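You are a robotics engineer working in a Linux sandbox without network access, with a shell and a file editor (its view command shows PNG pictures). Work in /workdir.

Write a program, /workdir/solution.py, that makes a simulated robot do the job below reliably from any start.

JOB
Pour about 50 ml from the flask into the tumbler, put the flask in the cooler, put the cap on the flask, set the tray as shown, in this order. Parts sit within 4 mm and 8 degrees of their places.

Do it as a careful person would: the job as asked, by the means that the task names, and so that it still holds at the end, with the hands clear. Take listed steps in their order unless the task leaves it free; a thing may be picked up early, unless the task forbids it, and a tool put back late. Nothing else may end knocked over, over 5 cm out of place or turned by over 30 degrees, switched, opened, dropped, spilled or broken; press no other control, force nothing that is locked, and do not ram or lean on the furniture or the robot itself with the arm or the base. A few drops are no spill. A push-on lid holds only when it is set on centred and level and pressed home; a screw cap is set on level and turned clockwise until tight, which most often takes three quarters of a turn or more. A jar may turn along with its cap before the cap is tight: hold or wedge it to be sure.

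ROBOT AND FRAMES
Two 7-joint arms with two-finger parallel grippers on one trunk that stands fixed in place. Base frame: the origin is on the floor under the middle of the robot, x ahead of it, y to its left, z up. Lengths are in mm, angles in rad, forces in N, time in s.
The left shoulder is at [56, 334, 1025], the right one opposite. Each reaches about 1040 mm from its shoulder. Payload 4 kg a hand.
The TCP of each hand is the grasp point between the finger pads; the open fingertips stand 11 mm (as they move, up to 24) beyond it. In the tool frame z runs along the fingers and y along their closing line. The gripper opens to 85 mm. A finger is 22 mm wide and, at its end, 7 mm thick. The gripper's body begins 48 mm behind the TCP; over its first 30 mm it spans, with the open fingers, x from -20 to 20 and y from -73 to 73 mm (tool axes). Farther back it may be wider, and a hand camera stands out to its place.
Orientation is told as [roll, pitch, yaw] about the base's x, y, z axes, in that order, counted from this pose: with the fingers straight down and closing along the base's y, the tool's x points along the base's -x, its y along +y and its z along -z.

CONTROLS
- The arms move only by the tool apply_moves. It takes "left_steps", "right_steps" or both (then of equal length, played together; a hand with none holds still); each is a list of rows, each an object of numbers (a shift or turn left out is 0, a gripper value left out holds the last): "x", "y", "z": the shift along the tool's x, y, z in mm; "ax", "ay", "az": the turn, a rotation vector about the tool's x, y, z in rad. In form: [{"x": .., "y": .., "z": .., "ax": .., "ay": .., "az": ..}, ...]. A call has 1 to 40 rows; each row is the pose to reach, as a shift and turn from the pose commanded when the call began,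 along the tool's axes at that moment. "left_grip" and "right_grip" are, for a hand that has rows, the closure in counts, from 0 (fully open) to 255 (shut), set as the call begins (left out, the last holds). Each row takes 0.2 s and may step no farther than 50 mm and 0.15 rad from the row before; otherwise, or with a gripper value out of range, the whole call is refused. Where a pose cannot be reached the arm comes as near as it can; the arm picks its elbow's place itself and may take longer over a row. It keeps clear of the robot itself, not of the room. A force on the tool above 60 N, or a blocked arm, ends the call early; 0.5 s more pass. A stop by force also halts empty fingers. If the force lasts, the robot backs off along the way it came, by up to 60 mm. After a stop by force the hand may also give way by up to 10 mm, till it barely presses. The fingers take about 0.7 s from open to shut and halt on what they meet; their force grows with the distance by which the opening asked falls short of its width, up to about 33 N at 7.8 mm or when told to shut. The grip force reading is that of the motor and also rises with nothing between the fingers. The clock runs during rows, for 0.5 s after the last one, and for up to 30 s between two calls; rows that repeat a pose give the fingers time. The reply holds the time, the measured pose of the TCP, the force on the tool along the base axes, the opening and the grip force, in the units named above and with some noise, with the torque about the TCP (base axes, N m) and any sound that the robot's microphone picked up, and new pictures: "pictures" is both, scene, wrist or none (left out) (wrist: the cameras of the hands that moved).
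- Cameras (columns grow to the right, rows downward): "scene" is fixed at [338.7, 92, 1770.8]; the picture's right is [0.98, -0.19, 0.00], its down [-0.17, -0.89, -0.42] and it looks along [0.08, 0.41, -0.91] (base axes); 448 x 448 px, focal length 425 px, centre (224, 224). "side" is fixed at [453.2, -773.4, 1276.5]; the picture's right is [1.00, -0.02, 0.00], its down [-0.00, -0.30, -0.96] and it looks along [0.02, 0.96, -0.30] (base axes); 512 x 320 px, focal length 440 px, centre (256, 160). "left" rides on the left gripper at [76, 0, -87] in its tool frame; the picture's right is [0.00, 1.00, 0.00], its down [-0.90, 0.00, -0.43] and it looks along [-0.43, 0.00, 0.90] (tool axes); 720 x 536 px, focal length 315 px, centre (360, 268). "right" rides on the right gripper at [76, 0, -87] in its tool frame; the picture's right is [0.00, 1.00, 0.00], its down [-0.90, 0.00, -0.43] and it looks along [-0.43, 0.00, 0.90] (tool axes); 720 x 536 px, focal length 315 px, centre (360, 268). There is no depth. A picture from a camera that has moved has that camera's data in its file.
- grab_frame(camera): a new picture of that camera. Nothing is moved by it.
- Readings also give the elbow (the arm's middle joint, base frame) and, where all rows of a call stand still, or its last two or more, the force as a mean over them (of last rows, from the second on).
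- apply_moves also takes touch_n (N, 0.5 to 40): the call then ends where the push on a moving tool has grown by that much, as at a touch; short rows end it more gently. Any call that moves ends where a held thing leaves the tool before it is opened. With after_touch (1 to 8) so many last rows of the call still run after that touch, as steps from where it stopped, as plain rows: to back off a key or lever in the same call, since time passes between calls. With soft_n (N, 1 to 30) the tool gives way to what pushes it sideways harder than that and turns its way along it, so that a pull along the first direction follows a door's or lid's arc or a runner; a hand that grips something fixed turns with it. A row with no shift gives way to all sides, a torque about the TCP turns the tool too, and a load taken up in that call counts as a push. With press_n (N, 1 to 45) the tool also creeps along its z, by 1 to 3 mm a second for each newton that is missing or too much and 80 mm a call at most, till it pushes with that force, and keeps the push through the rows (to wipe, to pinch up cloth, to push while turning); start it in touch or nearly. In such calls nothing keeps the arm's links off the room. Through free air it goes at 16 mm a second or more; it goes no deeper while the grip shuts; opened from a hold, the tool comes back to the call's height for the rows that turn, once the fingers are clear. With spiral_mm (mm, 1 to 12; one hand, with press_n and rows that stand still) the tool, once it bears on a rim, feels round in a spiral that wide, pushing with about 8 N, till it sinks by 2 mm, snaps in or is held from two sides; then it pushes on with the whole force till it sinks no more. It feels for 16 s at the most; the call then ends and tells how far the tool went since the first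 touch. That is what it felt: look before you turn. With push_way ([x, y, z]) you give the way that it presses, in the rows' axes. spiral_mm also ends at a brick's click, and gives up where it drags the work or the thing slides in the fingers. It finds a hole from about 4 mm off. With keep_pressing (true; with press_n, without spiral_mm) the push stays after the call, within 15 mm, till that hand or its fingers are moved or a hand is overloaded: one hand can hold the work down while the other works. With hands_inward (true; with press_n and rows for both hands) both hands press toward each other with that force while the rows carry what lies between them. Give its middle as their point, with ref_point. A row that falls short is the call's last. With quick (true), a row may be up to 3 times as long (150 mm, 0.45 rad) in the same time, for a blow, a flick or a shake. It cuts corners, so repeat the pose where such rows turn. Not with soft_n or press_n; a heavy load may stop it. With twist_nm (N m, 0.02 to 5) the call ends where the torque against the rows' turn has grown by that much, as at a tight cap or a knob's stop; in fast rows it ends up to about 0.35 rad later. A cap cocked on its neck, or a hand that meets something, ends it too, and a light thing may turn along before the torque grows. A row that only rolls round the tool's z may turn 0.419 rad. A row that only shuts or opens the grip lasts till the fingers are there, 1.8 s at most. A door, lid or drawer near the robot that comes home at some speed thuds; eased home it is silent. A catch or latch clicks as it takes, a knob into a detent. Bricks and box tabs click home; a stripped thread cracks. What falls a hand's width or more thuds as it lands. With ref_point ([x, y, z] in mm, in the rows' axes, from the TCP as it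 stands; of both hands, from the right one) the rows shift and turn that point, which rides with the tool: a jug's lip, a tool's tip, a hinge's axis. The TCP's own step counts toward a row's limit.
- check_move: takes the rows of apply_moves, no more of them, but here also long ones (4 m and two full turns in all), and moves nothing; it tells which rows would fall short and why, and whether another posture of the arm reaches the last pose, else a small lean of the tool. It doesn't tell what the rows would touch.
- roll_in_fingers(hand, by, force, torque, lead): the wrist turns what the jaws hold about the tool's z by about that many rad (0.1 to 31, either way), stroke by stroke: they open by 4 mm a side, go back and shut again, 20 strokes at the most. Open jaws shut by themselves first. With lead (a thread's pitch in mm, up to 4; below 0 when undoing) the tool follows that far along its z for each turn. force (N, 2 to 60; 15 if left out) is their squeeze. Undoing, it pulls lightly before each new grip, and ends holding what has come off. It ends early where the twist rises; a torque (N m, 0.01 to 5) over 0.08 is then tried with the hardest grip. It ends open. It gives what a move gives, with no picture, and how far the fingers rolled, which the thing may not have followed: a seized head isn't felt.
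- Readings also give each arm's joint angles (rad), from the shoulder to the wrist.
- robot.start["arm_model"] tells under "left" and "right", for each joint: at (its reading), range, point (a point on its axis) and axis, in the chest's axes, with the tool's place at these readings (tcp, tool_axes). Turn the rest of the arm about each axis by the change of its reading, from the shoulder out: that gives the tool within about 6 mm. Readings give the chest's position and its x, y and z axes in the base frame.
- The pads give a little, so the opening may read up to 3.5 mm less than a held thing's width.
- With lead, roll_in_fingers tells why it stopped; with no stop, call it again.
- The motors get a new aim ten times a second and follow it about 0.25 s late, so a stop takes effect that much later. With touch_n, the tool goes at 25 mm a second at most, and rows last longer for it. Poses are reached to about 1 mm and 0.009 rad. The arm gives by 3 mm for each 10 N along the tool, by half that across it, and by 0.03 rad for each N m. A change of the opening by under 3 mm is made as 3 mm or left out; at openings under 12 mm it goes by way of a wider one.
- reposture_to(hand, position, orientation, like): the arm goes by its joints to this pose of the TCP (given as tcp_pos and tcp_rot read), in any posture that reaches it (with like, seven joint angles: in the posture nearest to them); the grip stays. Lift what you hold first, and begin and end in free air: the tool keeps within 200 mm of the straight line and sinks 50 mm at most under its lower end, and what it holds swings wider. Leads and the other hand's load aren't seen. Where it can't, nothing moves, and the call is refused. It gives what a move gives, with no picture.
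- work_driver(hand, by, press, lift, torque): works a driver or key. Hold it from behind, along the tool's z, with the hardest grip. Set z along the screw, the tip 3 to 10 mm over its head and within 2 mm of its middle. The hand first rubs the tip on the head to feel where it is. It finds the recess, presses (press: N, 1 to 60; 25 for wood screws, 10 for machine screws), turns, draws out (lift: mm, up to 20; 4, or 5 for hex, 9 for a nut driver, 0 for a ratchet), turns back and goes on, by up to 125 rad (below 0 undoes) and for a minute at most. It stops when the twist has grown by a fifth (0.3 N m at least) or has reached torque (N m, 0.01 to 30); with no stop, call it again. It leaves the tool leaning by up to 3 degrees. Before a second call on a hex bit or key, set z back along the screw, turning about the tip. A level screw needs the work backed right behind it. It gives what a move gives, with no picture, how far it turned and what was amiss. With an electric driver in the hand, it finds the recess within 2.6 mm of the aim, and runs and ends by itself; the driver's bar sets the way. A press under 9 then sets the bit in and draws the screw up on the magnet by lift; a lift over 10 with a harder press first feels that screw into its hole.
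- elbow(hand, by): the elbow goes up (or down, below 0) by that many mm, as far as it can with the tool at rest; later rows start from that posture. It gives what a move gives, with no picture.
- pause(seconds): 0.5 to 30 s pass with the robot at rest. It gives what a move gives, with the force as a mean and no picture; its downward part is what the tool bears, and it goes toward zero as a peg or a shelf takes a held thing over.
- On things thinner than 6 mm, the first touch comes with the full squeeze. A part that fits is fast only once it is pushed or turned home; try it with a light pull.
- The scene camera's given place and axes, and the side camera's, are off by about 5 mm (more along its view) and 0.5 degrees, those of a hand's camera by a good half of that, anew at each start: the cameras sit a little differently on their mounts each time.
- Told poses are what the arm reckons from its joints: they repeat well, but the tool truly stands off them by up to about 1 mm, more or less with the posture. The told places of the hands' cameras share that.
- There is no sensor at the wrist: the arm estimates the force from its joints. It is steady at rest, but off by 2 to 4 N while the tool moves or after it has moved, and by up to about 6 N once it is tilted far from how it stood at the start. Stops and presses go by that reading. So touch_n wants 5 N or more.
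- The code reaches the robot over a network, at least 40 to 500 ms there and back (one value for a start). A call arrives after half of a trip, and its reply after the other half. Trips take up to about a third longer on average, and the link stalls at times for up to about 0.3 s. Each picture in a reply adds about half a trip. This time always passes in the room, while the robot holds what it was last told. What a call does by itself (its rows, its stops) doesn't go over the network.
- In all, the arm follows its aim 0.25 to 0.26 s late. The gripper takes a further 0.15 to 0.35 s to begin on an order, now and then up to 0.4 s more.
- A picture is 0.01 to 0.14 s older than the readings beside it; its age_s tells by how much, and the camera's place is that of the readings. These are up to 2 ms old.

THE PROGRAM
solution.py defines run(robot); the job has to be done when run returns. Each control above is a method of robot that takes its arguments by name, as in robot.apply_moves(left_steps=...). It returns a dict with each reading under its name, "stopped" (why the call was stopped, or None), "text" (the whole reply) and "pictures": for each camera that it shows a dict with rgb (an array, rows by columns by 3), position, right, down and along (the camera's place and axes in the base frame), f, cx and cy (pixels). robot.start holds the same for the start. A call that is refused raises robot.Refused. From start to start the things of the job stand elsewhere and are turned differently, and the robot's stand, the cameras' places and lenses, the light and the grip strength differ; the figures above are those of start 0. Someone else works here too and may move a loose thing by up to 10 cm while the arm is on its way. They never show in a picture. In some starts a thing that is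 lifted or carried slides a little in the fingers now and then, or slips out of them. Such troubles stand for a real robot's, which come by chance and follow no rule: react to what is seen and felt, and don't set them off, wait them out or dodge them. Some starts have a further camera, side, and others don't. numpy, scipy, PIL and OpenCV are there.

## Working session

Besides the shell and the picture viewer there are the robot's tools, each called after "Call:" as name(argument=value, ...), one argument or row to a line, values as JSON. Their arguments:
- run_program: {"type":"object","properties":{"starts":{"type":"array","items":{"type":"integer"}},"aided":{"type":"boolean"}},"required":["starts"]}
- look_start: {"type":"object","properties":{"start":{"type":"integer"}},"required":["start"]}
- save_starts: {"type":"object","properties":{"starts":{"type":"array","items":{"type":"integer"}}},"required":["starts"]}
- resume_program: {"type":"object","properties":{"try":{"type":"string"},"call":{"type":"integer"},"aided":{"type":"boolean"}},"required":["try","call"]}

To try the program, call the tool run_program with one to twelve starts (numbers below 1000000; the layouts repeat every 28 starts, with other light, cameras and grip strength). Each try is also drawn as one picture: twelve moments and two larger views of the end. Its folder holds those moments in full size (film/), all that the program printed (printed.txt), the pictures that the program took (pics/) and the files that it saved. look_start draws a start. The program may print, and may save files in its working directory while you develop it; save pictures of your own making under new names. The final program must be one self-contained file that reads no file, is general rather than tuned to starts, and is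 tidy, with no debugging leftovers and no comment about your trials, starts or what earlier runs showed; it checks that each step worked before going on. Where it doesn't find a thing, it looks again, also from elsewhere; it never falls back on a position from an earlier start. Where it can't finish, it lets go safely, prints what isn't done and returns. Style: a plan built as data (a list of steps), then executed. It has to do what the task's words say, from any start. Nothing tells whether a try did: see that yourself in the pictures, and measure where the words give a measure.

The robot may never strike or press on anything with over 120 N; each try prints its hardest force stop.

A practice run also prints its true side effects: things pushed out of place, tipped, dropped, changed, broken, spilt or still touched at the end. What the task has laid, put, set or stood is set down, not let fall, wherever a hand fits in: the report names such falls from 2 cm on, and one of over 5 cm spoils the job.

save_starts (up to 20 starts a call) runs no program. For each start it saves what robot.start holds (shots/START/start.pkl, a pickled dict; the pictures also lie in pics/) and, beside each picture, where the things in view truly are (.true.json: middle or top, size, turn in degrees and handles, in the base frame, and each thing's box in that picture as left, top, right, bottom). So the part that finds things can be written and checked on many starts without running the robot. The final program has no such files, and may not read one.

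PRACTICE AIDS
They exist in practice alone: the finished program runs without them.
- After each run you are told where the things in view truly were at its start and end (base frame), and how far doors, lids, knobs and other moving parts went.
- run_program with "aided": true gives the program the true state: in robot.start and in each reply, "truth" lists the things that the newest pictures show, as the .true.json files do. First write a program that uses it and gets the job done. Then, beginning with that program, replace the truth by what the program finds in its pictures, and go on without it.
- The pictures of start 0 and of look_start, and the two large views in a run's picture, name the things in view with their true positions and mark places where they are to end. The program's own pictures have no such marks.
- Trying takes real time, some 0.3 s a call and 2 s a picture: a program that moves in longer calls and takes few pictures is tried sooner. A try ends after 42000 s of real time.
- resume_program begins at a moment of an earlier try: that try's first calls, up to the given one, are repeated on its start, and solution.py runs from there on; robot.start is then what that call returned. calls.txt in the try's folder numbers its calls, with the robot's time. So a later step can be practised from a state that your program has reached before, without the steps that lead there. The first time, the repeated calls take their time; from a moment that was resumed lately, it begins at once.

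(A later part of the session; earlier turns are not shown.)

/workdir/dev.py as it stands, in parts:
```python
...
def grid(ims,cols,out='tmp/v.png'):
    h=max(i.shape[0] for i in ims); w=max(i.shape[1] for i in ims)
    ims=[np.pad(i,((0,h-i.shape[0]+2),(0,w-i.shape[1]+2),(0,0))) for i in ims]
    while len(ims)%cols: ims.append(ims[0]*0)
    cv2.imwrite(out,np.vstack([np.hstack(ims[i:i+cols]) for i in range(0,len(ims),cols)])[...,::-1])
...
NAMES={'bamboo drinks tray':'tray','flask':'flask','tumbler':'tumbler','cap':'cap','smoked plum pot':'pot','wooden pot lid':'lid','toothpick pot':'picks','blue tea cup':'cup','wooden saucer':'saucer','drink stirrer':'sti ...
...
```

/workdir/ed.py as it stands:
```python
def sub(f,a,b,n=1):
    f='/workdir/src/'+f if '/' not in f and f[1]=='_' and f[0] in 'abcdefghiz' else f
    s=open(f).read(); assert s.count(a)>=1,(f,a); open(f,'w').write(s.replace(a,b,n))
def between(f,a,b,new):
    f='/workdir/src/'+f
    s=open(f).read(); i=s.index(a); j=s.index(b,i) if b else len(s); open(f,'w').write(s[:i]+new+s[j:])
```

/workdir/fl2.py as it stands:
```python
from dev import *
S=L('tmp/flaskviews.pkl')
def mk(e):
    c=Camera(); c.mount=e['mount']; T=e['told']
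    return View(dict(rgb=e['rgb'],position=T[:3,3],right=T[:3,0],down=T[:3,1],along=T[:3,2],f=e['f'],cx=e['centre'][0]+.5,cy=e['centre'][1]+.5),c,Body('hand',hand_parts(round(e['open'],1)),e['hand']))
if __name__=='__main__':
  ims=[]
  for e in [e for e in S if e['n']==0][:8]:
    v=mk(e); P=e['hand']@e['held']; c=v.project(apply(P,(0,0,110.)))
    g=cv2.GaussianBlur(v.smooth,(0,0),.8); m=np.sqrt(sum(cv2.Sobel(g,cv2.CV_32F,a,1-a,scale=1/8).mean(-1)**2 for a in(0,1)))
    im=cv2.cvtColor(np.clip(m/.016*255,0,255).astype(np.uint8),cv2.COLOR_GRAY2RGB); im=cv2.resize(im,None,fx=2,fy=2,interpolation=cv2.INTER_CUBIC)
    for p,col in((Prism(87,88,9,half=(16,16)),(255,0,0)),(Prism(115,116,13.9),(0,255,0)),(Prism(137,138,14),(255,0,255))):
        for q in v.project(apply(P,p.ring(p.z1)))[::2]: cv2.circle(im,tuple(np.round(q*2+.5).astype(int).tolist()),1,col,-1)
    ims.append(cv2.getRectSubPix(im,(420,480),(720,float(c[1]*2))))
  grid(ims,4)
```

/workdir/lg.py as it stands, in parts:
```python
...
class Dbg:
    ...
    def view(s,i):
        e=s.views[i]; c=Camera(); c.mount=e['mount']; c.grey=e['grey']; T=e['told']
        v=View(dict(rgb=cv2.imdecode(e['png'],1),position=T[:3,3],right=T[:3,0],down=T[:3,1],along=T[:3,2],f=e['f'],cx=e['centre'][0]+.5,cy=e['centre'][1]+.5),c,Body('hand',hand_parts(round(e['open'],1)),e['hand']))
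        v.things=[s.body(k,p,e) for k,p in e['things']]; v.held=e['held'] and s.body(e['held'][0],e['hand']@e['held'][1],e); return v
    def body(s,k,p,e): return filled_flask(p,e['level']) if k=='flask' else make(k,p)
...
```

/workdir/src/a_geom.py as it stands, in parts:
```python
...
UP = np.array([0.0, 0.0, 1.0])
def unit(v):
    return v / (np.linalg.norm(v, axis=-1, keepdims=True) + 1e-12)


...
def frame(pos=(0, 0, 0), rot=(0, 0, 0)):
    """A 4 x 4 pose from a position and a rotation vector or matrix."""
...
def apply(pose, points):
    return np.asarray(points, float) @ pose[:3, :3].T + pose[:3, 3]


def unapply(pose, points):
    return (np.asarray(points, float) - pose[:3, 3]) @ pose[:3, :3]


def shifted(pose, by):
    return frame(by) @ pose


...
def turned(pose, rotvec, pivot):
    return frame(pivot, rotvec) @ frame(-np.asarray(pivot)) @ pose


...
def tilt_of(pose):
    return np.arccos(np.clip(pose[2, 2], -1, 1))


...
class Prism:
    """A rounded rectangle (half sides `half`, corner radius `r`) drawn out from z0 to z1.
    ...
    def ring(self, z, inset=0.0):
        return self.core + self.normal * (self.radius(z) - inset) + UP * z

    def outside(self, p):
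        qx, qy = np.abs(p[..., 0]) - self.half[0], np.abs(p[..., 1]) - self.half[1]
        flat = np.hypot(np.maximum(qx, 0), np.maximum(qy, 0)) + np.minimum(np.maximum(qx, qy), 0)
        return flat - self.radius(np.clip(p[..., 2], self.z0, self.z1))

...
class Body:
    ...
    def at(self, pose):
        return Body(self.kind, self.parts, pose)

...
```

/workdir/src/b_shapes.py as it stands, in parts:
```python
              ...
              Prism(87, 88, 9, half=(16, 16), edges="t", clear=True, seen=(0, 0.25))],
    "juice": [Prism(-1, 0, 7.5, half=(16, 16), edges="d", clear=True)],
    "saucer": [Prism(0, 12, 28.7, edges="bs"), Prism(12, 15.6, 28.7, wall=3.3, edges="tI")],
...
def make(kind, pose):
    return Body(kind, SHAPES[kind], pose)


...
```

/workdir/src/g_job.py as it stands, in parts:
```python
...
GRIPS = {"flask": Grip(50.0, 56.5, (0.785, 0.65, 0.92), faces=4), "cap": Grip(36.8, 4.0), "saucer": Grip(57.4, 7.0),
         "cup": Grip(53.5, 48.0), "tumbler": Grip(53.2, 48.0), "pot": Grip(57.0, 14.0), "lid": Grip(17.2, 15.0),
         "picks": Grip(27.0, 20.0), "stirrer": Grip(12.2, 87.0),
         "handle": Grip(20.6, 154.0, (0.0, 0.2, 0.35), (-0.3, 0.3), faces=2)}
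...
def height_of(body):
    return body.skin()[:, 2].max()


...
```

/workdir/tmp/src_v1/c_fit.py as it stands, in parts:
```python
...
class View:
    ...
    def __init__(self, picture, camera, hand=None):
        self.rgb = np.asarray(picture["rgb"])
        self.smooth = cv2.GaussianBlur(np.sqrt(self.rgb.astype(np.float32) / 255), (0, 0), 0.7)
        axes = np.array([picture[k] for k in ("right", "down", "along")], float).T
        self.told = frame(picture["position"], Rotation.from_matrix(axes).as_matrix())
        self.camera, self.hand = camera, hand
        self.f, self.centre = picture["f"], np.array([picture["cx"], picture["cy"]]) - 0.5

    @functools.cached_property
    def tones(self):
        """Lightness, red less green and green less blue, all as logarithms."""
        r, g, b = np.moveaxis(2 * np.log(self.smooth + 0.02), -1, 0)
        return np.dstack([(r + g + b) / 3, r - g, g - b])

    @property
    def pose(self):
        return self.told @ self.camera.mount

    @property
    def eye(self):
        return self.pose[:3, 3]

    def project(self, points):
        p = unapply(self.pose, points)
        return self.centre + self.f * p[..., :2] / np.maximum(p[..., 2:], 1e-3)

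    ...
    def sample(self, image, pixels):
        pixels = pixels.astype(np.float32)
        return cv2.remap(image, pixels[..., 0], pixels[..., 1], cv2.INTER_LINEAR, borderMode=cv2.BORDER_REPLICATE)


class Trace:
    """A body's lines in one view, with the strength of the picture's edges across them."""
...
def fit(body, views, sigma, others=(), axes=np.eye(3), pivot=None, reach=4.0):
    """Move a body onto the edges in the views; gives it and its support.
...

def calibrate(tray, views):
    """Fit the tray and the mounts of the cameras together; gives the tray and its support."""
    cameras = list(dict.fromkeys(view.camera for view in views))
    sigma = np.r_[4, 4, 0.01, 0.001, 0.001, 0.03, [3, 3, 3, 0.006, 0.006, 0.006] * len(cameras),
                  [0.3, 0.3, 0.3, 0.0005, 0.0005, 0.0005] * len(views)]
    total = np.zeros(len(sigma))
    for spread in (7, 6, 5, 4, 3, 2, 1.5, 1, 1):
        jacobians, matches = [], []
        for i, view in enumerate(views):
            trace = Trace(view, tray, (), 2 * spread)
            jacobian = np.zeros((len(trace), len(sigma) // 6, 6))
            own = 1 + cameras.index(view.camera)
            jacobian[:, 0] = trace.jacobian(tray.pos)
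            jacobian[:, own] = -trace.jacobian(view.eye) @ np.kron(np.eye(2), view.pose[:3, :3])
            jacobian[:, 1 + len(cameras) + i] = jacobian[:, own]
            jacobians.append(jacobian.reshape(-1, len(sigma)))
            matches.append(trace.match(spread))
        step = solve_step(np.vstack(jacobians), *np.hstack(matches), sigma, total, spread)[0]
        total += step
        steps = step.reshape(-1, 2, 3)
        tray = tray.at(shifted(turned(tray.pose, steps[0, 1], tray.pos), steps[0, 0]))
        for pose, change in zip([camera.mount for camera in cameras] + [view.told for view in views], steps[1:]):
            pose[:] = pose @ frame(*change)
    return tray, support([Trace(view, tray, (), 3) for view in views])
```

View /workdir/tmp/v.png

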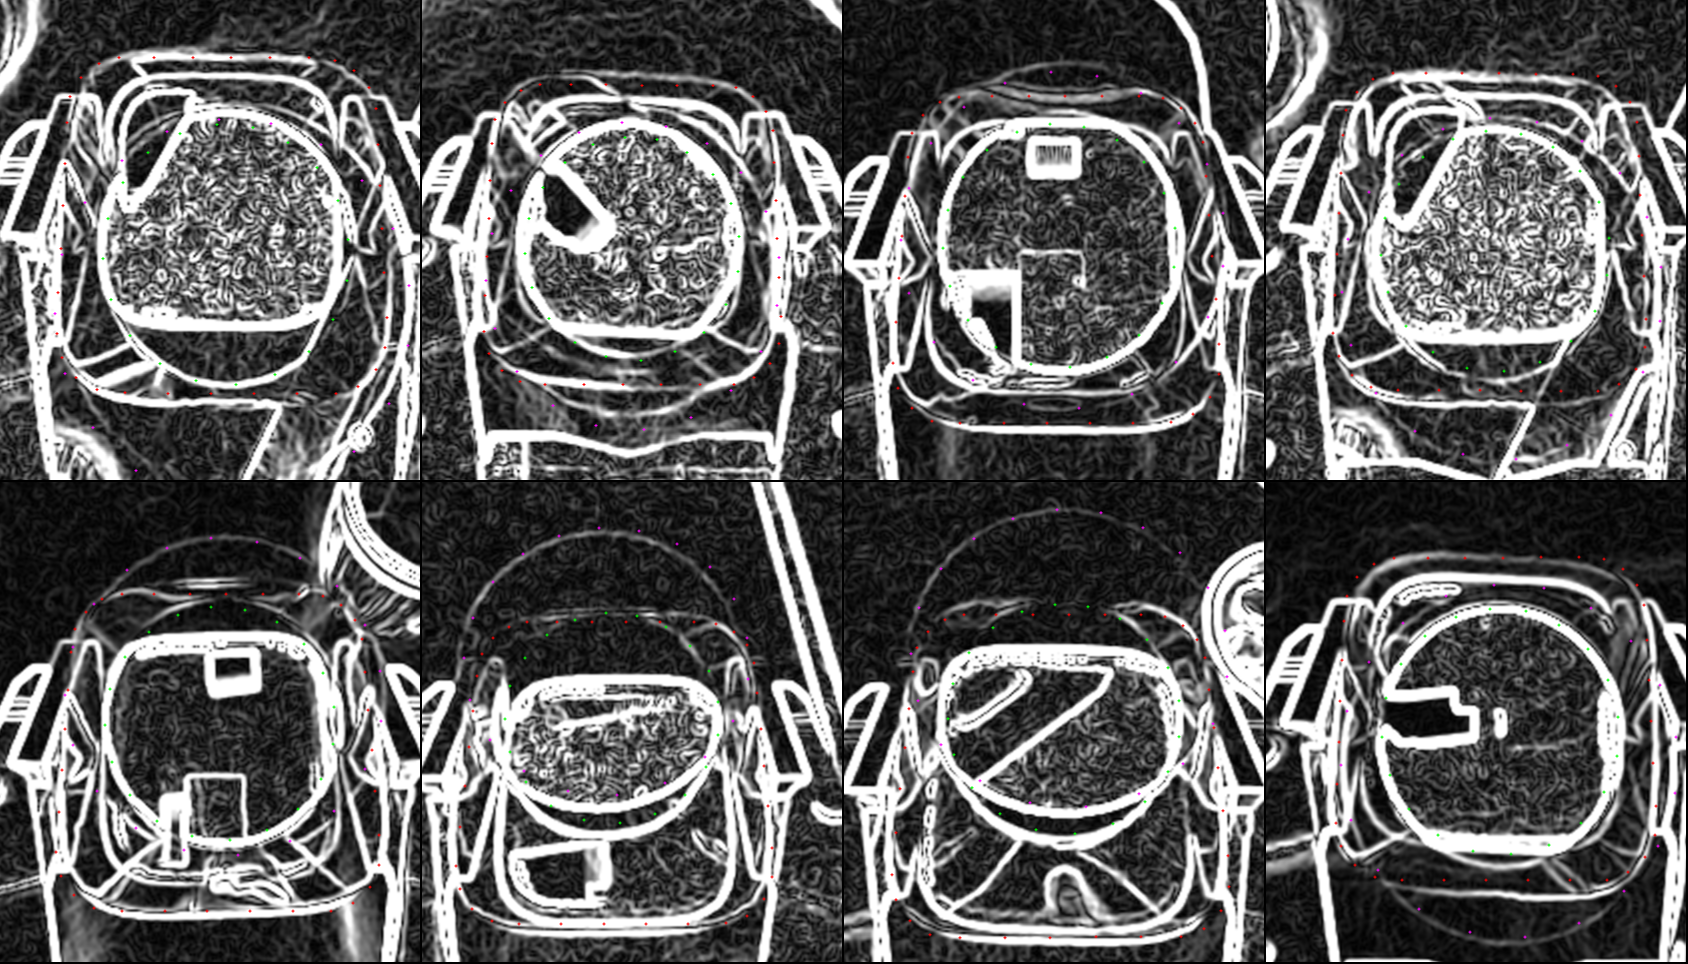

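```bash
cd /workdir; cat > hv1.py <<'E'
from lg import *
TN={v:k for k,v in NAMES.items()}
S=[]
for r in sorted(os.listdir('runs')):
    if r[:3] not in('011','012'): continue
    D=Dbg(r); cnt={}
    for i,e in enumerate(D.views):
        if not e['held'] or e['held'][0]=='flask': continue
        k=e['held'][0]; cnt[k]=cnt.get(k,0)+1
        if cnt[k]>4 or r[:3]=='011' and cnt[k]>2: continue
        v=D.view(i); T=[t for t in D.log[e['n']]['truth'] if t['name']==TN[k]]
        if T: S.append(dict(run=r,i=i,kind=k,n=cnt[k],rgb=v.rgb,told=v.told,mount=v.camera.mount,f=v.f,centre=v.centre,hand=v.hand.pose,open=e['open'],held=e['held'][1],truth=min(T,key=lambda t:np.linalg.norm(t['centre']-v.hand.pos))))
pickle.dump(S,open('tmp/heldviews.pkl','wb')); print(len(S))
E
python3 hv1.py
python3 - <<'E'
from ed import *
sub('c_fit.py','''    @property
    def pose(self):
        return self.told''','''    @functools.cached_property
    def slopes(self):
        """How each colour changes toward the right and downward."""
        soft = cv2.GaussianBlur(self.smooth, (0, 0), 1.0)
        return [cv2.Sobel(soft, cv2.CV_32F, dx, 1 - dx, scale=1 / 8) for dx in (1, 0)]

    @property
    def pose(self):
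        return self.told''')
sub('c_fit.py','def calibrate(','''def slid(body, view, axes, pinch):
    """The held body where its lines lie best on the edges, of all ways to slide and turn between the pads."""
    trace = Trace(view, body, (), 0)
    every = len(trace) // 130 + 1
    points, (nx, ny) = trace.points[::every], trace.normal[::every].T[..., None].astype(np.float32)
    shifts = np.mgrid[-7:7.1:0.5, 0:1, -20:6:0.7].reshape(3, -1).T
    best = -1.0, body
    for tilt in np.arange(-0.2, 0.21, 0.0125) if len(points) else ():
        turn = turned(np.eye(4), axes[:, 1] * tilt, pinch)
        pixels = view.project(apply(turn, points) + (shifts @ axes.T)[:, None])
        dx, dy = (view.sample(slope, pixels) for slope in view.slopes)
        edge = np.abs(dx * nx + dy * ny) - np.abs(dx * ny - dy * nx)
        merit = np.clip(edge.mean(-1) / 0.008, 0, 1).mean(1)
        merit -= 0.006 * np.abs(shifts[:, 0]) + 0.002 * np.abs(shifts[:, 2]) + 0.25 * abs(tilt)
        best = max(best, (merit.max(), body.at(shifted(turn @ body.pose, axes @ shifts[merit.argmax()]))), key=lambda b: b[0])
    return best[1]


def calibrate(''')
sub('b_shapes.py','''    "juice":''','''    "flask from above": [Prism(87, 88, 9, half=(16, 16), edges="t", clear=True),
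                         Prism(115, 116, 13.9, edges="t", clear=True), Prism(137, 138, 14, edges="t", clear=True)],
    "juice":''')
E
cat > fl3.py <<'E'
from fl2 import *
import time
rng=np.random.default_rng(1)
def run(e,kind,pert):
    v=mk(e); P=e['hand']@e['held']; h=make(kind,P); H=height_of(h)
    flat=e['hand']@e['held']; axes=np.c_[-np.cross(flat[:3,2],-e['hand'][:3,1]),-e['hand'][:3,1],flat[:3,2]]
    pinch=apply(P,(0,0,min(GRIPS[kind].tip+14,(GRIPS[kind].tip+H)/2)))
    if pert: P=shifted(turned(P,axes[:,1]*rng.uniform(-.12,.12),pinch),axes@(rng.uniform(-3,3),0,rng.uniform(0,min(10,H-GRIPS[kind].tip-4))))
    b=make('flask from above' if kind=='flask' else kind,P); b=slid(b,v,axes,pinch)
    b,s=fit(b,[v],(.6,.5,.6,.006,.012,.006),(),axes,pinch,1.0)
    return b,s,axes,H
if __name__=='__main__':
  t0=time.time()
  for e in S:
    if not e['truth']: continue
    o=f"{e['run'][2:]} {e['i']:3d}"
    for p in(0,1):
        b,s,axes,H=run(e,'flask',p); err=(apply(b.pose,(0,0,69))-e['truth']['centre'])@axes
        o+=f" | {s:.2f} {err.round(1)} tilt {np.degrees(tilt_of(b.pose))-e['truth']['tilt']:.0f}"
        if not p: e0=(apply(e['hand']@e['held'],(0,0,69))-e['truth']['centre'])@axes
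    if e['n']<5 or e['run'].endswith('31'): print(o,'was',e0.round(0))
  print(time.time()-t0)
E
python3 fl3.py | sed 's/  */ /g'
```

```text
253
1_start0 15 | 0.48 [-2.3 0.1 1. ] tilt 2 | 0.47 [-2.3 0.1 0.8] tilt 2 was [-1. 0. 1.]
1_start0 16 | 0.54 [-0.8 -0.1 1.8] tilt 1 | 0.49 [-0.1 0.2 2.1] tilt 0 was [-1. 0. 0.]
1_start0 17 | 0.52 [-1. -0.7 1.6] tilt 0 | 0.53 [-1.4 -0.6 1.5] tilt 1 was [-1. -0. 0.]
1_start0 18 | 0.55 [-2. -0.6 0. ] tilt 1 | 0.59 [-3.5 -0.6 -0. ] tilt 3 was [-1. -1. 0.]
1_start0 19 | 0.60 [-3. -0.4 0. ] tilt 2 | 0.61 [-3.2 -0.4 0.1] tilt 3 was [-1. -0. 0.]
1_start1 11 | 0.39 [-0.7 -1.2 0.9] tilt 1 | 0.41 [ 0.4 -1.3 1.1] tilt 0 was [-1. -1. 1.]
1_start1 12 | 0.44 [-0.5 1.2 0.1] tilt -0 | 0.44 [-0.7 1.2 0.1] tilt 0 was [-1. 1. -0.]
1_start1 13 | 0.43 [-1.6 0.6 1.1] tilt 1 | 0.48 [-2. 0.4 0.4] tilt 2 was [-1. 0. 0.]
1_start1 14 | 0.41 [-3.3 0.5 -3. ] tilt 1 | 0.41 [-3.3 0.2 -3.7] tilt 2 was [-1. 0. 1.]
1_start1 15 | 0.43 [-2.1 0.4 -0.4] tilt -0 | 0.52 [-2.5 0.7 1.3] tilt 2 was [-1. 0. 1.]
1_start5 14 | 0.45 [-0.4 -0.3 1.1] tilt 1 | 0.48 [-0.3 -0.4 1.5] tilt 1 was [ 0. -0. -1.]
1_start5 15 | 0.43 [-0.9 -0.2 1.3] tilt 1 | 0.39 [-1.1 -0.3 2.2] tilt 2 was [ 1. 0. -0.]
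1_start5 16 | 0.45 [-0.2 -0. 1.6] tilt 0 | 0.49 [1.6 0. 1.6] tilt -1 was [ 1. 0. -0.]
1_start5 17 | 0.44 [-3.7 -0.3 -8.2] tilt 5 | 0.49 [ -2.6 -0.5 -11. ] tilt 4 was [ 0. -0. -0.]
1_start5 18 | 0.43 [-1.1 -0.3 -2.5] tilt 0 | 0.48 [ 1.8 -0.8 1. ] tilt -2 was [ 1. -0. -0.]
2_start28 10 | 0.48 [ 0.7 -0.2 0.8] tilt 0 | 0.45 [ 2.3 -0.2 -2. ] tilt 4 was [ 2. -0. 1.]
2_start28 11 | 0.55 [0.7 0.5 3.6] tilt 0 | 0.41 [ 0.4 -0. 4.9] tilt 1 was [ 1. -0. 0.]
2_start28 12 | 0.45 [ 0.7 -0.2 1.1] tilt -2 | 0.40 [ 0.8 -0.3 -0.3] tilt -3 was [ 1. -0. 0.]
2_start28 13 | 0.47 [ 1. -0.4 -2.4] tilt 3 | 0.45 [-0.9 -0.1 2.8] tilt 2 was [ 1. -0. 1.]
2_start28 14 | 0.44 [ 1.4 -0.2 0.9] tilt 5 | 0.48 [-1.1 -0. 2. ] tilt 1 was [1. 0. 0.]
2_start30 16 | 0.38 [-0.5 -0.6 -1.3] tilt 0 | 0.38 [-0.1 -0.5 -1.9] tilt 1 was [-1. -1. -0.]
2_start30 17 | 0.34 [-0.6 0.8 3.8] tilt -0 | 0.36 [-0.8 0.7 4.4] tilt -0 was [1. 0. 2.]
2_start30 18 | 0.37 [-0.3 0.3 1.5] tilt -0 | 0.37 [-0.1 0.3 2.1] tilt -0 was [1. 0. 2.]
2_start30 19 | 0.36 [-2. 0.2 -3.8] tilt 1 | 0.37 [0.4 0.1 2. ] tilt -1 was [1. 0. 2.]
2_start30 20 | 0.38 [ -4.8 0.7 -16.9] tilt -2 | 0.41 [ 5.6 1. -8.7] tilt 9 was [0. 1. 2.]
2_start31 13 | 0.29 [ 2.6 -0.5 -3.3] tilt 3 | 0.28 [ 2.2 -0.4 1.7] tilt 2 was [ 2. -1. 0.]
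2_start31 14 | 0.47 [2.6 0.6 2.1] tilt -2 | 0.43 [2.2 0.4 2.9] tilt -1 was [ 2. -0. 10.]
2_start31 15 | 0.47 [-0. 0.6 2.6] tilt -1 | 0.42 [-0.3 0.4 1.2] tilt 0 was [ 1. -0. 13.]
2_start31 16 | 0.44 [0.2 0.1 2.3] tilt 0 | 0.48 [0.5 0.2 3.4] tilt -0 was [ 1. -0. 13.]
2_start31 17 | 0.42 [-0. -1. 5.7] tilt 0 | 0.43 [ 0.1 -0.8 6.8] tilt 1 was [ 1. -1. 13.]
2_start31 18 | 0.51 [1.7 0.2 2.7] tilt 1 | 0.56 [0. 0.4 1.8] tilt -0 was [ 1. -0. 13.]
2_start31 25 | 0.43 [ 0.4 -0.7 7.5] tilt -1 | 0.43 [ 0.9 -0.7 6.8] tilt -0 was [ 2. -1. 13.]
2_start31 39 | 0.47 [ 2.4 -0.6 2.1] tilt 1 | 0.47 [ 1.3 -0.3 4.1] tilt 2 was [ 4. -1. 16.]
2_start31 53 | 0.44 [ 0.9 -0.3 12.6] tilt 12 | 0.48 [-1.1 -1. 0.9] tilt 8 was [ 4. -1. 16.]
2_start31 67 | 0.44 [1.1 0.2 3.8] tilt -1 | 0.45 [1.5 0.2 4.2] tilt 0 was [ 4. 0. 16.]
2_start31 81 | 0.52 [2.3 0.1 3.4] tilt 1 | 0.44 [2. 0. 2.6] tilt 0 was [ 4. -0. 16.]
2_start31 95 | 0.35 [ 1.7 -0.4 5.6] tilt 1 | 0.35 [ 1.9 -0.5 5.6] tilt 2 was [ 4. -1. 16.]
2_start31 109 | 0.41 [3. 0.3 1. ] tilt -2 | 0.36 [2.8 0.1 2.1] tilt -2 was [ 6. 0. 16.]
2_start31 123 | 0.28 [ 2.9 -0.4 14.4] tilt -9 | 0.29 [ 1.3 -0.6 14.4] tilt -14 was [10. -1. 13.]
2_start35 13 | 0.43 [ 0.3 0.1 -19. ] tilt 1 | 0.37 [ -2. 0. -13.2] tilt 2 was [-0. -0. 1.]
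2_start35 14 | 0.44 [ 2.8 -0.1 -20. ] tilt -3 | 0.37 [-0.5 0. 1. ] tilt -0 was [-1. -0. -0.]
2_start35 15 | 0.37 [-0.3 -0.3 1.2] tilt -1 | 0.42 [ 2.2 -0.1 2.1] tilt -5 was [-1. -0. 0.]
2_start35 16 | 0.47 [-1.3 -0.1 0.6] tilt 1 | 0.46 [-1.4 -0. -0.1] tilt 1 was [-0. -0. -0.]
2_start35 17 | 0.37 [ 0.4 -0.7 -2.2] tilt 0 | 0.40 [ 1.5 -0.6 -2.2] tilt 1 was [-0. -1. -0.]
2_start37 10 | 0.36 [-2.6 -0.8 1.2] tilt 3 | 0.38 [-2.5 -0.7 1.9] tilt 3 was [-0. -1. 1.]
2_start37 11 | 0.39 [-3. 0.2 0.8] tilt 4 | 0.38 [-2.9 0.2 1.4] tilt 4 was [0. 1. 1.]
2_start37 12 | 0.34 [ 0.2 -0.1 -19.1] tilt -0 | 0.38 [-2.8 0.1 -0.5] tilt 2 was [0. 0. 1.]
2_start37 13 | 0.47 [ 2.6 -0.3 2.9] tilt 4 | 0.47 [ 2.6 -0.2 2.8] tilt 4 was [ 0. -0. 1.]
2_start37 14 | 0.49 [ 3. -0.2 3.6] tilt 4 | 0.48 [ 3.3 -0.1 3.1] tilt 5 was [ 0. -0. 1.]
2_start42 13 | 0.34 [-0.1 0.5 1.4] tilt 0 | 0.37 [-0.3 0.2 1.3] tilt 1 was [0. 0. 1.]
2_start42 14 | 0.36 [-0.1 -0. 2.3] tilt -1 | 0.34 [0.4 0. 2.8] tilt -1 was [ 1. -0. 2.]
2_start42 15 | 0.29 [-1.3 -0.1 -2.1] tilt -0 | 0.35 [-0.2 0. 1.6] tilt -1 was [1. 0. 1.]
2_start42 16 | 0.43 [0.8 0.3 0.7] tilt 2 | 0.37 [0.5 0.4 2.1] tilt 0 was [1. 0. 2.]
2_start42 17 | 0.50 [ -3.2 0.2 -13.2] tilt 1 | 0.37 [-0.5 0.2 -0.2] tilt 1 was [0. 0. 1.]
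2_start48 19 | 0.33 [ 3.2 -0.5 -13.5] tilt 3 | 0.35 [ 3.1 -0.6 -13. ] tilt 3 was [ 2. -1. -0.]
2_start48 20 | 0.43 [ 2.9 -1.4 0.6] tilt -1 | 0.43 [ 2.8 -1.4 0.8] tilt -1 was [ 2. -1. 1.]
2_start48 21 | 0.36 [ 2.6 -0.7 -10.1] tilt 1 | 0.36 [ 2.7 -0.6 -9.5] tilt 1 was [ 2. -1. 0.]
2_start48 22 | 0.39 [ 3. -1. 0.] tilt -2 | 0.39 [ 3. -1. -0.1] tilt -2 was [ 2. -1. 1.]
2_start48 23 | 0.48 [-0.1 0.2 0.6] tilt 1 | 0.44 [-0.3 0.2 0.5] tilt 1 was [1. 0. 1.]
76.45789194107056
```

```bash
cd /workdir; cat > fl4.py <<'E'
from fl3 import *
sel=[('012_start37',13),('012_start35',14),('012_start28',14),('012_start48',21),('012_start31',17),('012_start30',20)]
ims=[]
for r,i in sel:
    e=[e for e in S if e['run']==r and e['i']==i][0]; b,s,axes,H=run(e,'flask',0); v=mk(e); P=e['hand']@e['held']; c=v.project(apply(P,(0,0,110.)))
    im=cv2.resize(enh(v.rgb),None,fx=2.6,fy=2.6,interpolation=cv2.INTER_CUBIC)
    for pose,col in((P,(0,255,0)),(b.pose,(255,0,255))):
      for p in b.parts:
        for q in v.project(apply(pose,p.ring(p.z1))): cv2.circle(im,tuple(np.round((q+.5)*2.6-.5).astype(int).tolist()),1,col,-1)
    ims.append(cv2.getRectSubPix(im,(530,600),(360*2.6,float(c[1]*2.6))))
grid(ims,3)
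E
python3 fl4.py
```

```text
(no output)
```

View /workdir/tmp/v.png

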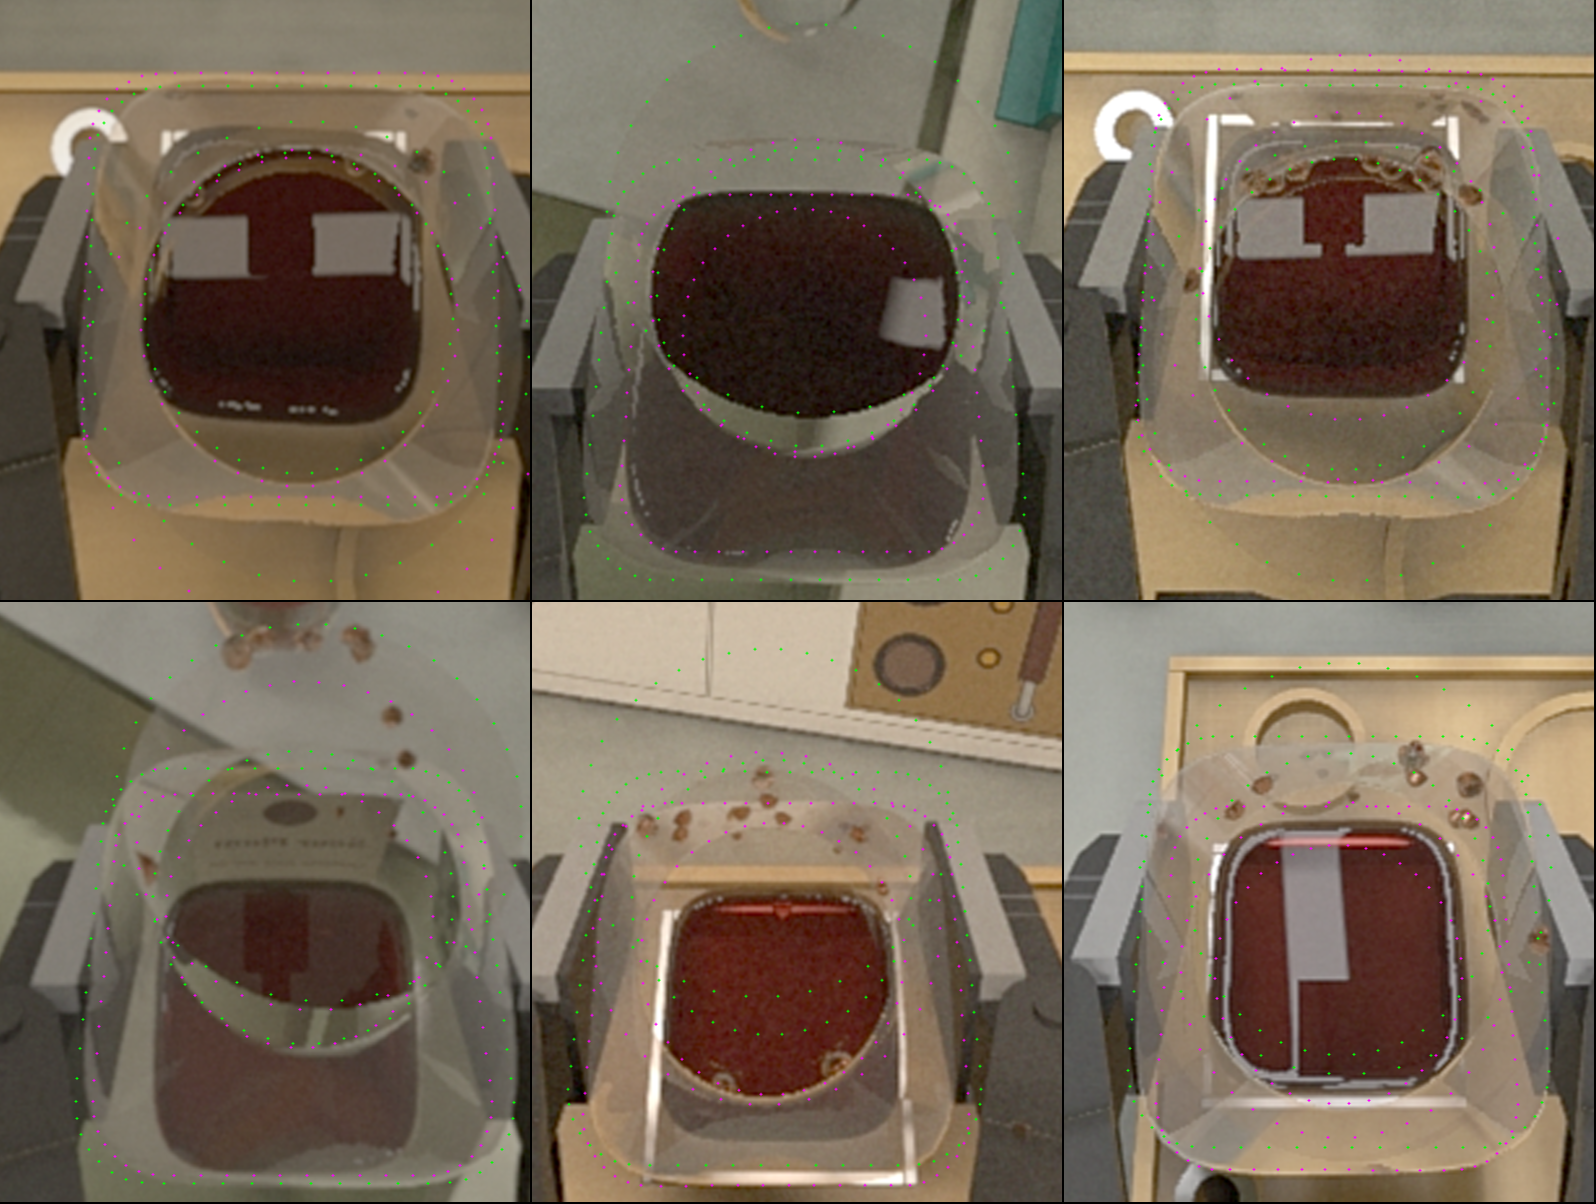

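```bash
cd /workdir; cat > fl5.py <<'E'
from fl2 import *
S=[e for e in S if e['truth'] and e['truth']['tilt']<20 and not(e['run'].endswith('31') and e['i']>90)]
a=np.arange(60)*np.pi/30
def edge(v,P,r,z,X):
    """X: (n,3) shifts in flask frame"""
    ring=np.c_[r*np.cos(a),r*np.sin(a),0*a+z]; px=v.project(apply(P,ring[None]+X[:,None])); c=px.mean(1,keepdims=True); n=unit(px-c).astype(np.float32)
    dx,dy=(v.sample(s,px).mean(-1) for s in v.slopes)
    return dx*n[...,0]+dy*n[...,1],dx*n[...,1]-dy*n[...,0]
X=np.mgrid[-9:9.1:.3,-1:1.1:.5,-22:5:.7].reshape(3,-1).T
for name,r,z in(('neck',14,116),('lip',14,138)):
  for cap in(.006,.02):
    R=[]
    for e in S:
        v=mk(e); P=e['hand']@e['held']; gn,gt=edge(v,P,r,z,X); m=np.clip((np.abs(gn)-np.abs(gt))/cap,0,1).mean(1); k=m.argmax()
        tz=unapply(P,e['truth']['centre'])[2]-69; R.append((X[k,2]-tz,m[k],X[k,0],X[k,1]))
    R=np.array(R); print(name,cap,'z err',np.percentile(R[:,0],[0,5,25,50,75,95,100]).round(1),'bad',(np.abs(R[:,0]-np.median(R[:,0]))>3).sum(),len(R),'merit',np.percentile(R[:,1],[0,10,50]).round(2))
E
python3 fl5.py
```

```text
neck 0.006 z err [-21.5 -15.7  -6.8   0.1   2.5   3.9   4.8] bad 38 67 merit [0.73 0.78 0.87]
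neck 0.02 z err [-21.5 -17.9  -7.3  -0.8   2.4   3.3   5.5] bad 46 67 merit [0.54 0.61 0.76]
lip 0.006 z err [-22.5 -21.7 -20.  -19.4 -18.5   1.5   1.9] bad 12 67 merit [0.7  0.73 0.84]
lip 0.02 z err [-22.5 -21.5 -20.3 -19.7 -18.9   3.1  10.9] bad 11 67 merit [0.45 0.51 0.67]
```

```bash
cd /workdir; cat > fl6.py <<'E'
from fl2 import *
S=[e for e in S if e['truth'] and e['truth']['tilt']<20 and not(e['run'].endswith('31') and e['i']>90)]
a=(np.arange(72)+.5)*np.pi/36
def square(h,r):
    p=Prism(0,1,r,half=(h-r,h-r)); d=np.c_[np.cos(a),np.sin(a),0*a]; t=np.full(72,25.)
    for _ in range(30): t-=p.outside(d*t[:,None])*.8
    return d*t[:,None]
def edge(v,P,ring,X):
    px=v.project(apply(P,ring[None]+X[:,None])); t=unit(np.roll(px,1,1)-np.roll(px,-1,1)).astype(np.float32)
    dx,dy=(v.sample(s,px).mean(-1) for s in v.slopes)
    return np.abs(dx*t[...,1]-dy*t[...,0]),np.abs(dx*t[...,0]+dy*t[...,1])
V=[mk(e) for e in S]
def truepose(e):
    P=e['hand']@e['held']; d=unapply(P,e['truth']['centre'])-(0,0,69); return P@frame((d[0],0,d[2]))
if __name__=='__main__':
  X=np.mgrid[-4:4.1:.33,-.66:.7:.33,0:1].reshape(3,-1).T
  def score(ring): return np.mean([np.clip((n-t)/.006,0,1).mean(1).max() for v,e in zip(V,S) for n,t in [edge(v,truepose(e),ring,X)]])
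  C=np.c_[np.cos(a),np.sin(a),0*a]
  print('neck',[(r,round(score(C*r+UP*116),2)) for r in(13.4,13.7,14,14.3,14.6,14.9)])
  print('lip',[(r,round(score(C*r+UP*138),2)) for r in(12.5,13,13.4,13.7,14,14.3,14.6,15)])
  for r in(7,9,11,13): print('shoulder',r,[(h,round(score(square(h,r)+UP*88),2)) for h in(24.2,24.6,25,25.4,25.8)])
E
python3 fl6.py | sed 's/np.float32//g'
```

```text
neck [(13.4, (0.77)), (13.7, (0.78)), (14, (0.78)), (14.3, (0.81)), (14.6, (0.82)), (14.9, (0.75))]
lip [(12.5, (0.54)), (13, (0.54)), (13.4, (0.54)), (13.7, (0.57)), (14, (0.61)), (14.3, (0.59)), (14.6, (0.57)), (15, (0.55))]
shoulder 7 [(24.2, (0.66)), (24.6, (0.67)), (25, (0.69)), (25.4, (0.7)), (25.8, (0.69))]
shoulder 9 [(24.2, (0.67)), (24.6, (0.69)), (25, (0.71)), (25.4, (0.72)), (25.8, (0.69))]
shoulder 11 [(24.2, (0.67)), (24.6, (0.69)), (25, (0.72)), (25.4, (0.76)), (25.8, (0.73))]
shoulder 13 [(24.2, (0.66)), (24.6, (0.68)), (25, (0.71)), (25.4, (0.76)), (25.8, (0.78))]
```

```bash
cd /workdir; cat > fl7.py <<'E'
from fl6 import *
C=np.c_[np.cos(a),np.sin(a),0*a]
RINGS=[square(25,12.5)+UP*90.5,C*14+UP*118.5,C*14+UP*138.3]; H=np.array([90.5,118.5,138.3])
xs,ys,zs=np.arange(-16,16.1,.33),np.array([-.6,-.2,.2,.6]),np.arange(-22,5,.7)
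M=[]
for v,e in zip(V,S):
    P=e['hand']@e['held']; m=np.zeros((3,3,len(ys),len(zs),len(xs)))
    for k,ring in enumerate(RINGS):
      for j,y in enumerate(ys):
        X=np.array([(x,y,z) for z in zs for x in xs]); n,t=edge(v,P,ring,X); b=np.clip((n-t)/.006,0,1)
        for q,w in enumerate((b,b*np.clip((.04-n)/.02,0,1),np.clip((n-t)/.003,0,1))): m[q,k,j]=w.mean(1).reshape(len(zs),-1)
    M.append(m)
pickle.dump(M,open('tmp/M.pkl','wb'))
E
python3 fl7.py; cat > fl8.py <<'E'
from fl6 import *
M=L('tmp/M.pkl'); H=np.array([90.5,118.5,138.3]); xs,ys,zs=np.arange(-16,16.1,.33),np.array([-.6,-.2,.2,.6]),np.arange(-22,5,.7)
def test(q,w,pz,px,pt,show=False):
    R=[]
    for m,e in zip(M,S):
        P=e['hand']@e['held']; best=(-9,)
        for t in np.arange(-.16,.161,.008):
            tot=sum(w[k]*np.roll(m[q[k],k],-int(round(t*(H[k]-72)/.33)),-1) for k in range(3))/sum(w)-pz*np.abs(zs)[:,None]-px*np.abs(xs)-pt*abs(t)
            i=np.unravel_index(tot.argmax(),tot.shape); best=max(best,(tot.max(),xs[i[2]],zs[i[1]],t))
        d=unapply(P,e['truth']['centre'])-(0,0,69); tl=np.degrees(tilt_of(P@frame(rot=(0,best[3],0))))-e['truth']['tilt']
        R.append((best[1]-d[0],best[2]-d[2],tl,best[0]))
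        if show and (abs(R[-1][1])>3 or abs(tl)>2): print(e['run'],e['i'],np.round(R[-1],1))
    R=np.array(R); print(q,w,pz,px,pt,'z',np.percentile(R[:,1],[0,5,50,95,100]).round(1),'bad',(np.abs(R[:,1])>3).sum(),'tilt',np.percentile(np.abs(R[:,2]),[50,80,95,100]).round(1),'x',np.percentile(np.abs(R[:,0]),[50,95]).round(1),'m',R[:,3].min().round(2))
for q in((0,0,0),(1,0,0),(1,0,1),(2,2,2)):
  for w in((1,1,1),(2,1,1)): test(q,w,.003,.006,.25)
test((1,0,0),(1,1,1),.003,.02,.5,True)
E
python3 fl8.py
```

```text
(0, 0, 0) (1, 1, 1) 0.003 0.006 0.25 z [-20.8  -1.2   0.3   1.7   2.1] bad 1 tilt [0.6 1.2 2.1 2.6] x [0.8 2. ] m 0.59
(0, 0, 0) (2, 1, 1) 0.003 0.006 0.25 z [-1.6 -1.2  0.4  1.6  2.1] bad 0 tilt [0.7 1.5 2.1 4.2] x [0.9 2.1] m 0.62
(1, 0, 0) (1, 1, 1) 0.003 0.006 0.25 z [-19.4  -2.1   0.3   2.4   4.1] bad 3 tilt [0.6 1.2 1.8 2.6] x [0.5 2.3] m 0.54
(1, 0, 0) (2, 1, 1) 0.003 0.006 0.25 z [-20.8  -6.4  -0.1   2.2   3. ] bad 4 tilt [0.7 1.5 2.3 3.3] x [0.7 2.7] m 0.52
(1, 0, 1) (1, 1, 1) 0.003 0.006 0.25 z [-20.8  -6.1   0.3   2.7   4.1] bad 6 tilt [0.5 1.2 1.9 2.6] x [0.5 2.5] m 0.51
(1, 0, 1) (2, 1, 1) 0.003 0.006 0.25 z [-20.8  -7.2  -0.1   2.5   3.4] bad 9 tilt [0.6 1.5 2.  2.6] x [0.7 3.1] m 0.51
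(2, 2, 2) (1, 1, 1) 0.003 0.006 0.25 z [-19.4  -1.1   0.3   1.8   2.5] bad 1 tilt [0.6 1.2 2.  2.6] x [0.8 2. ] m 0.66
(2, 2, 2) (2, 1, 1) 0.003 0.006 0.25 z [-1.9 -0.9  0.3  1.8  3.7] bad 1 tilt [0.6 1.4 2.  2.2] x [0.8 2.1] m 0.7
012_start35 13 [ -0.2 -16.3   0.5   0.6]
012_start35 18 [ -0.7 -20.8   0.3   0.6]
012_start48 19 [ 0.4 -8.7  1.4  0.5]
(1, 0, 0) (1, 1, 1) 0.003 0.02 0.5 z [-20.8  -2.4   0.2   2.1   3. ] bad 3 tilt [0.5 1.1 1.5 1.6] x [0.6 2.6] m 0.53
```

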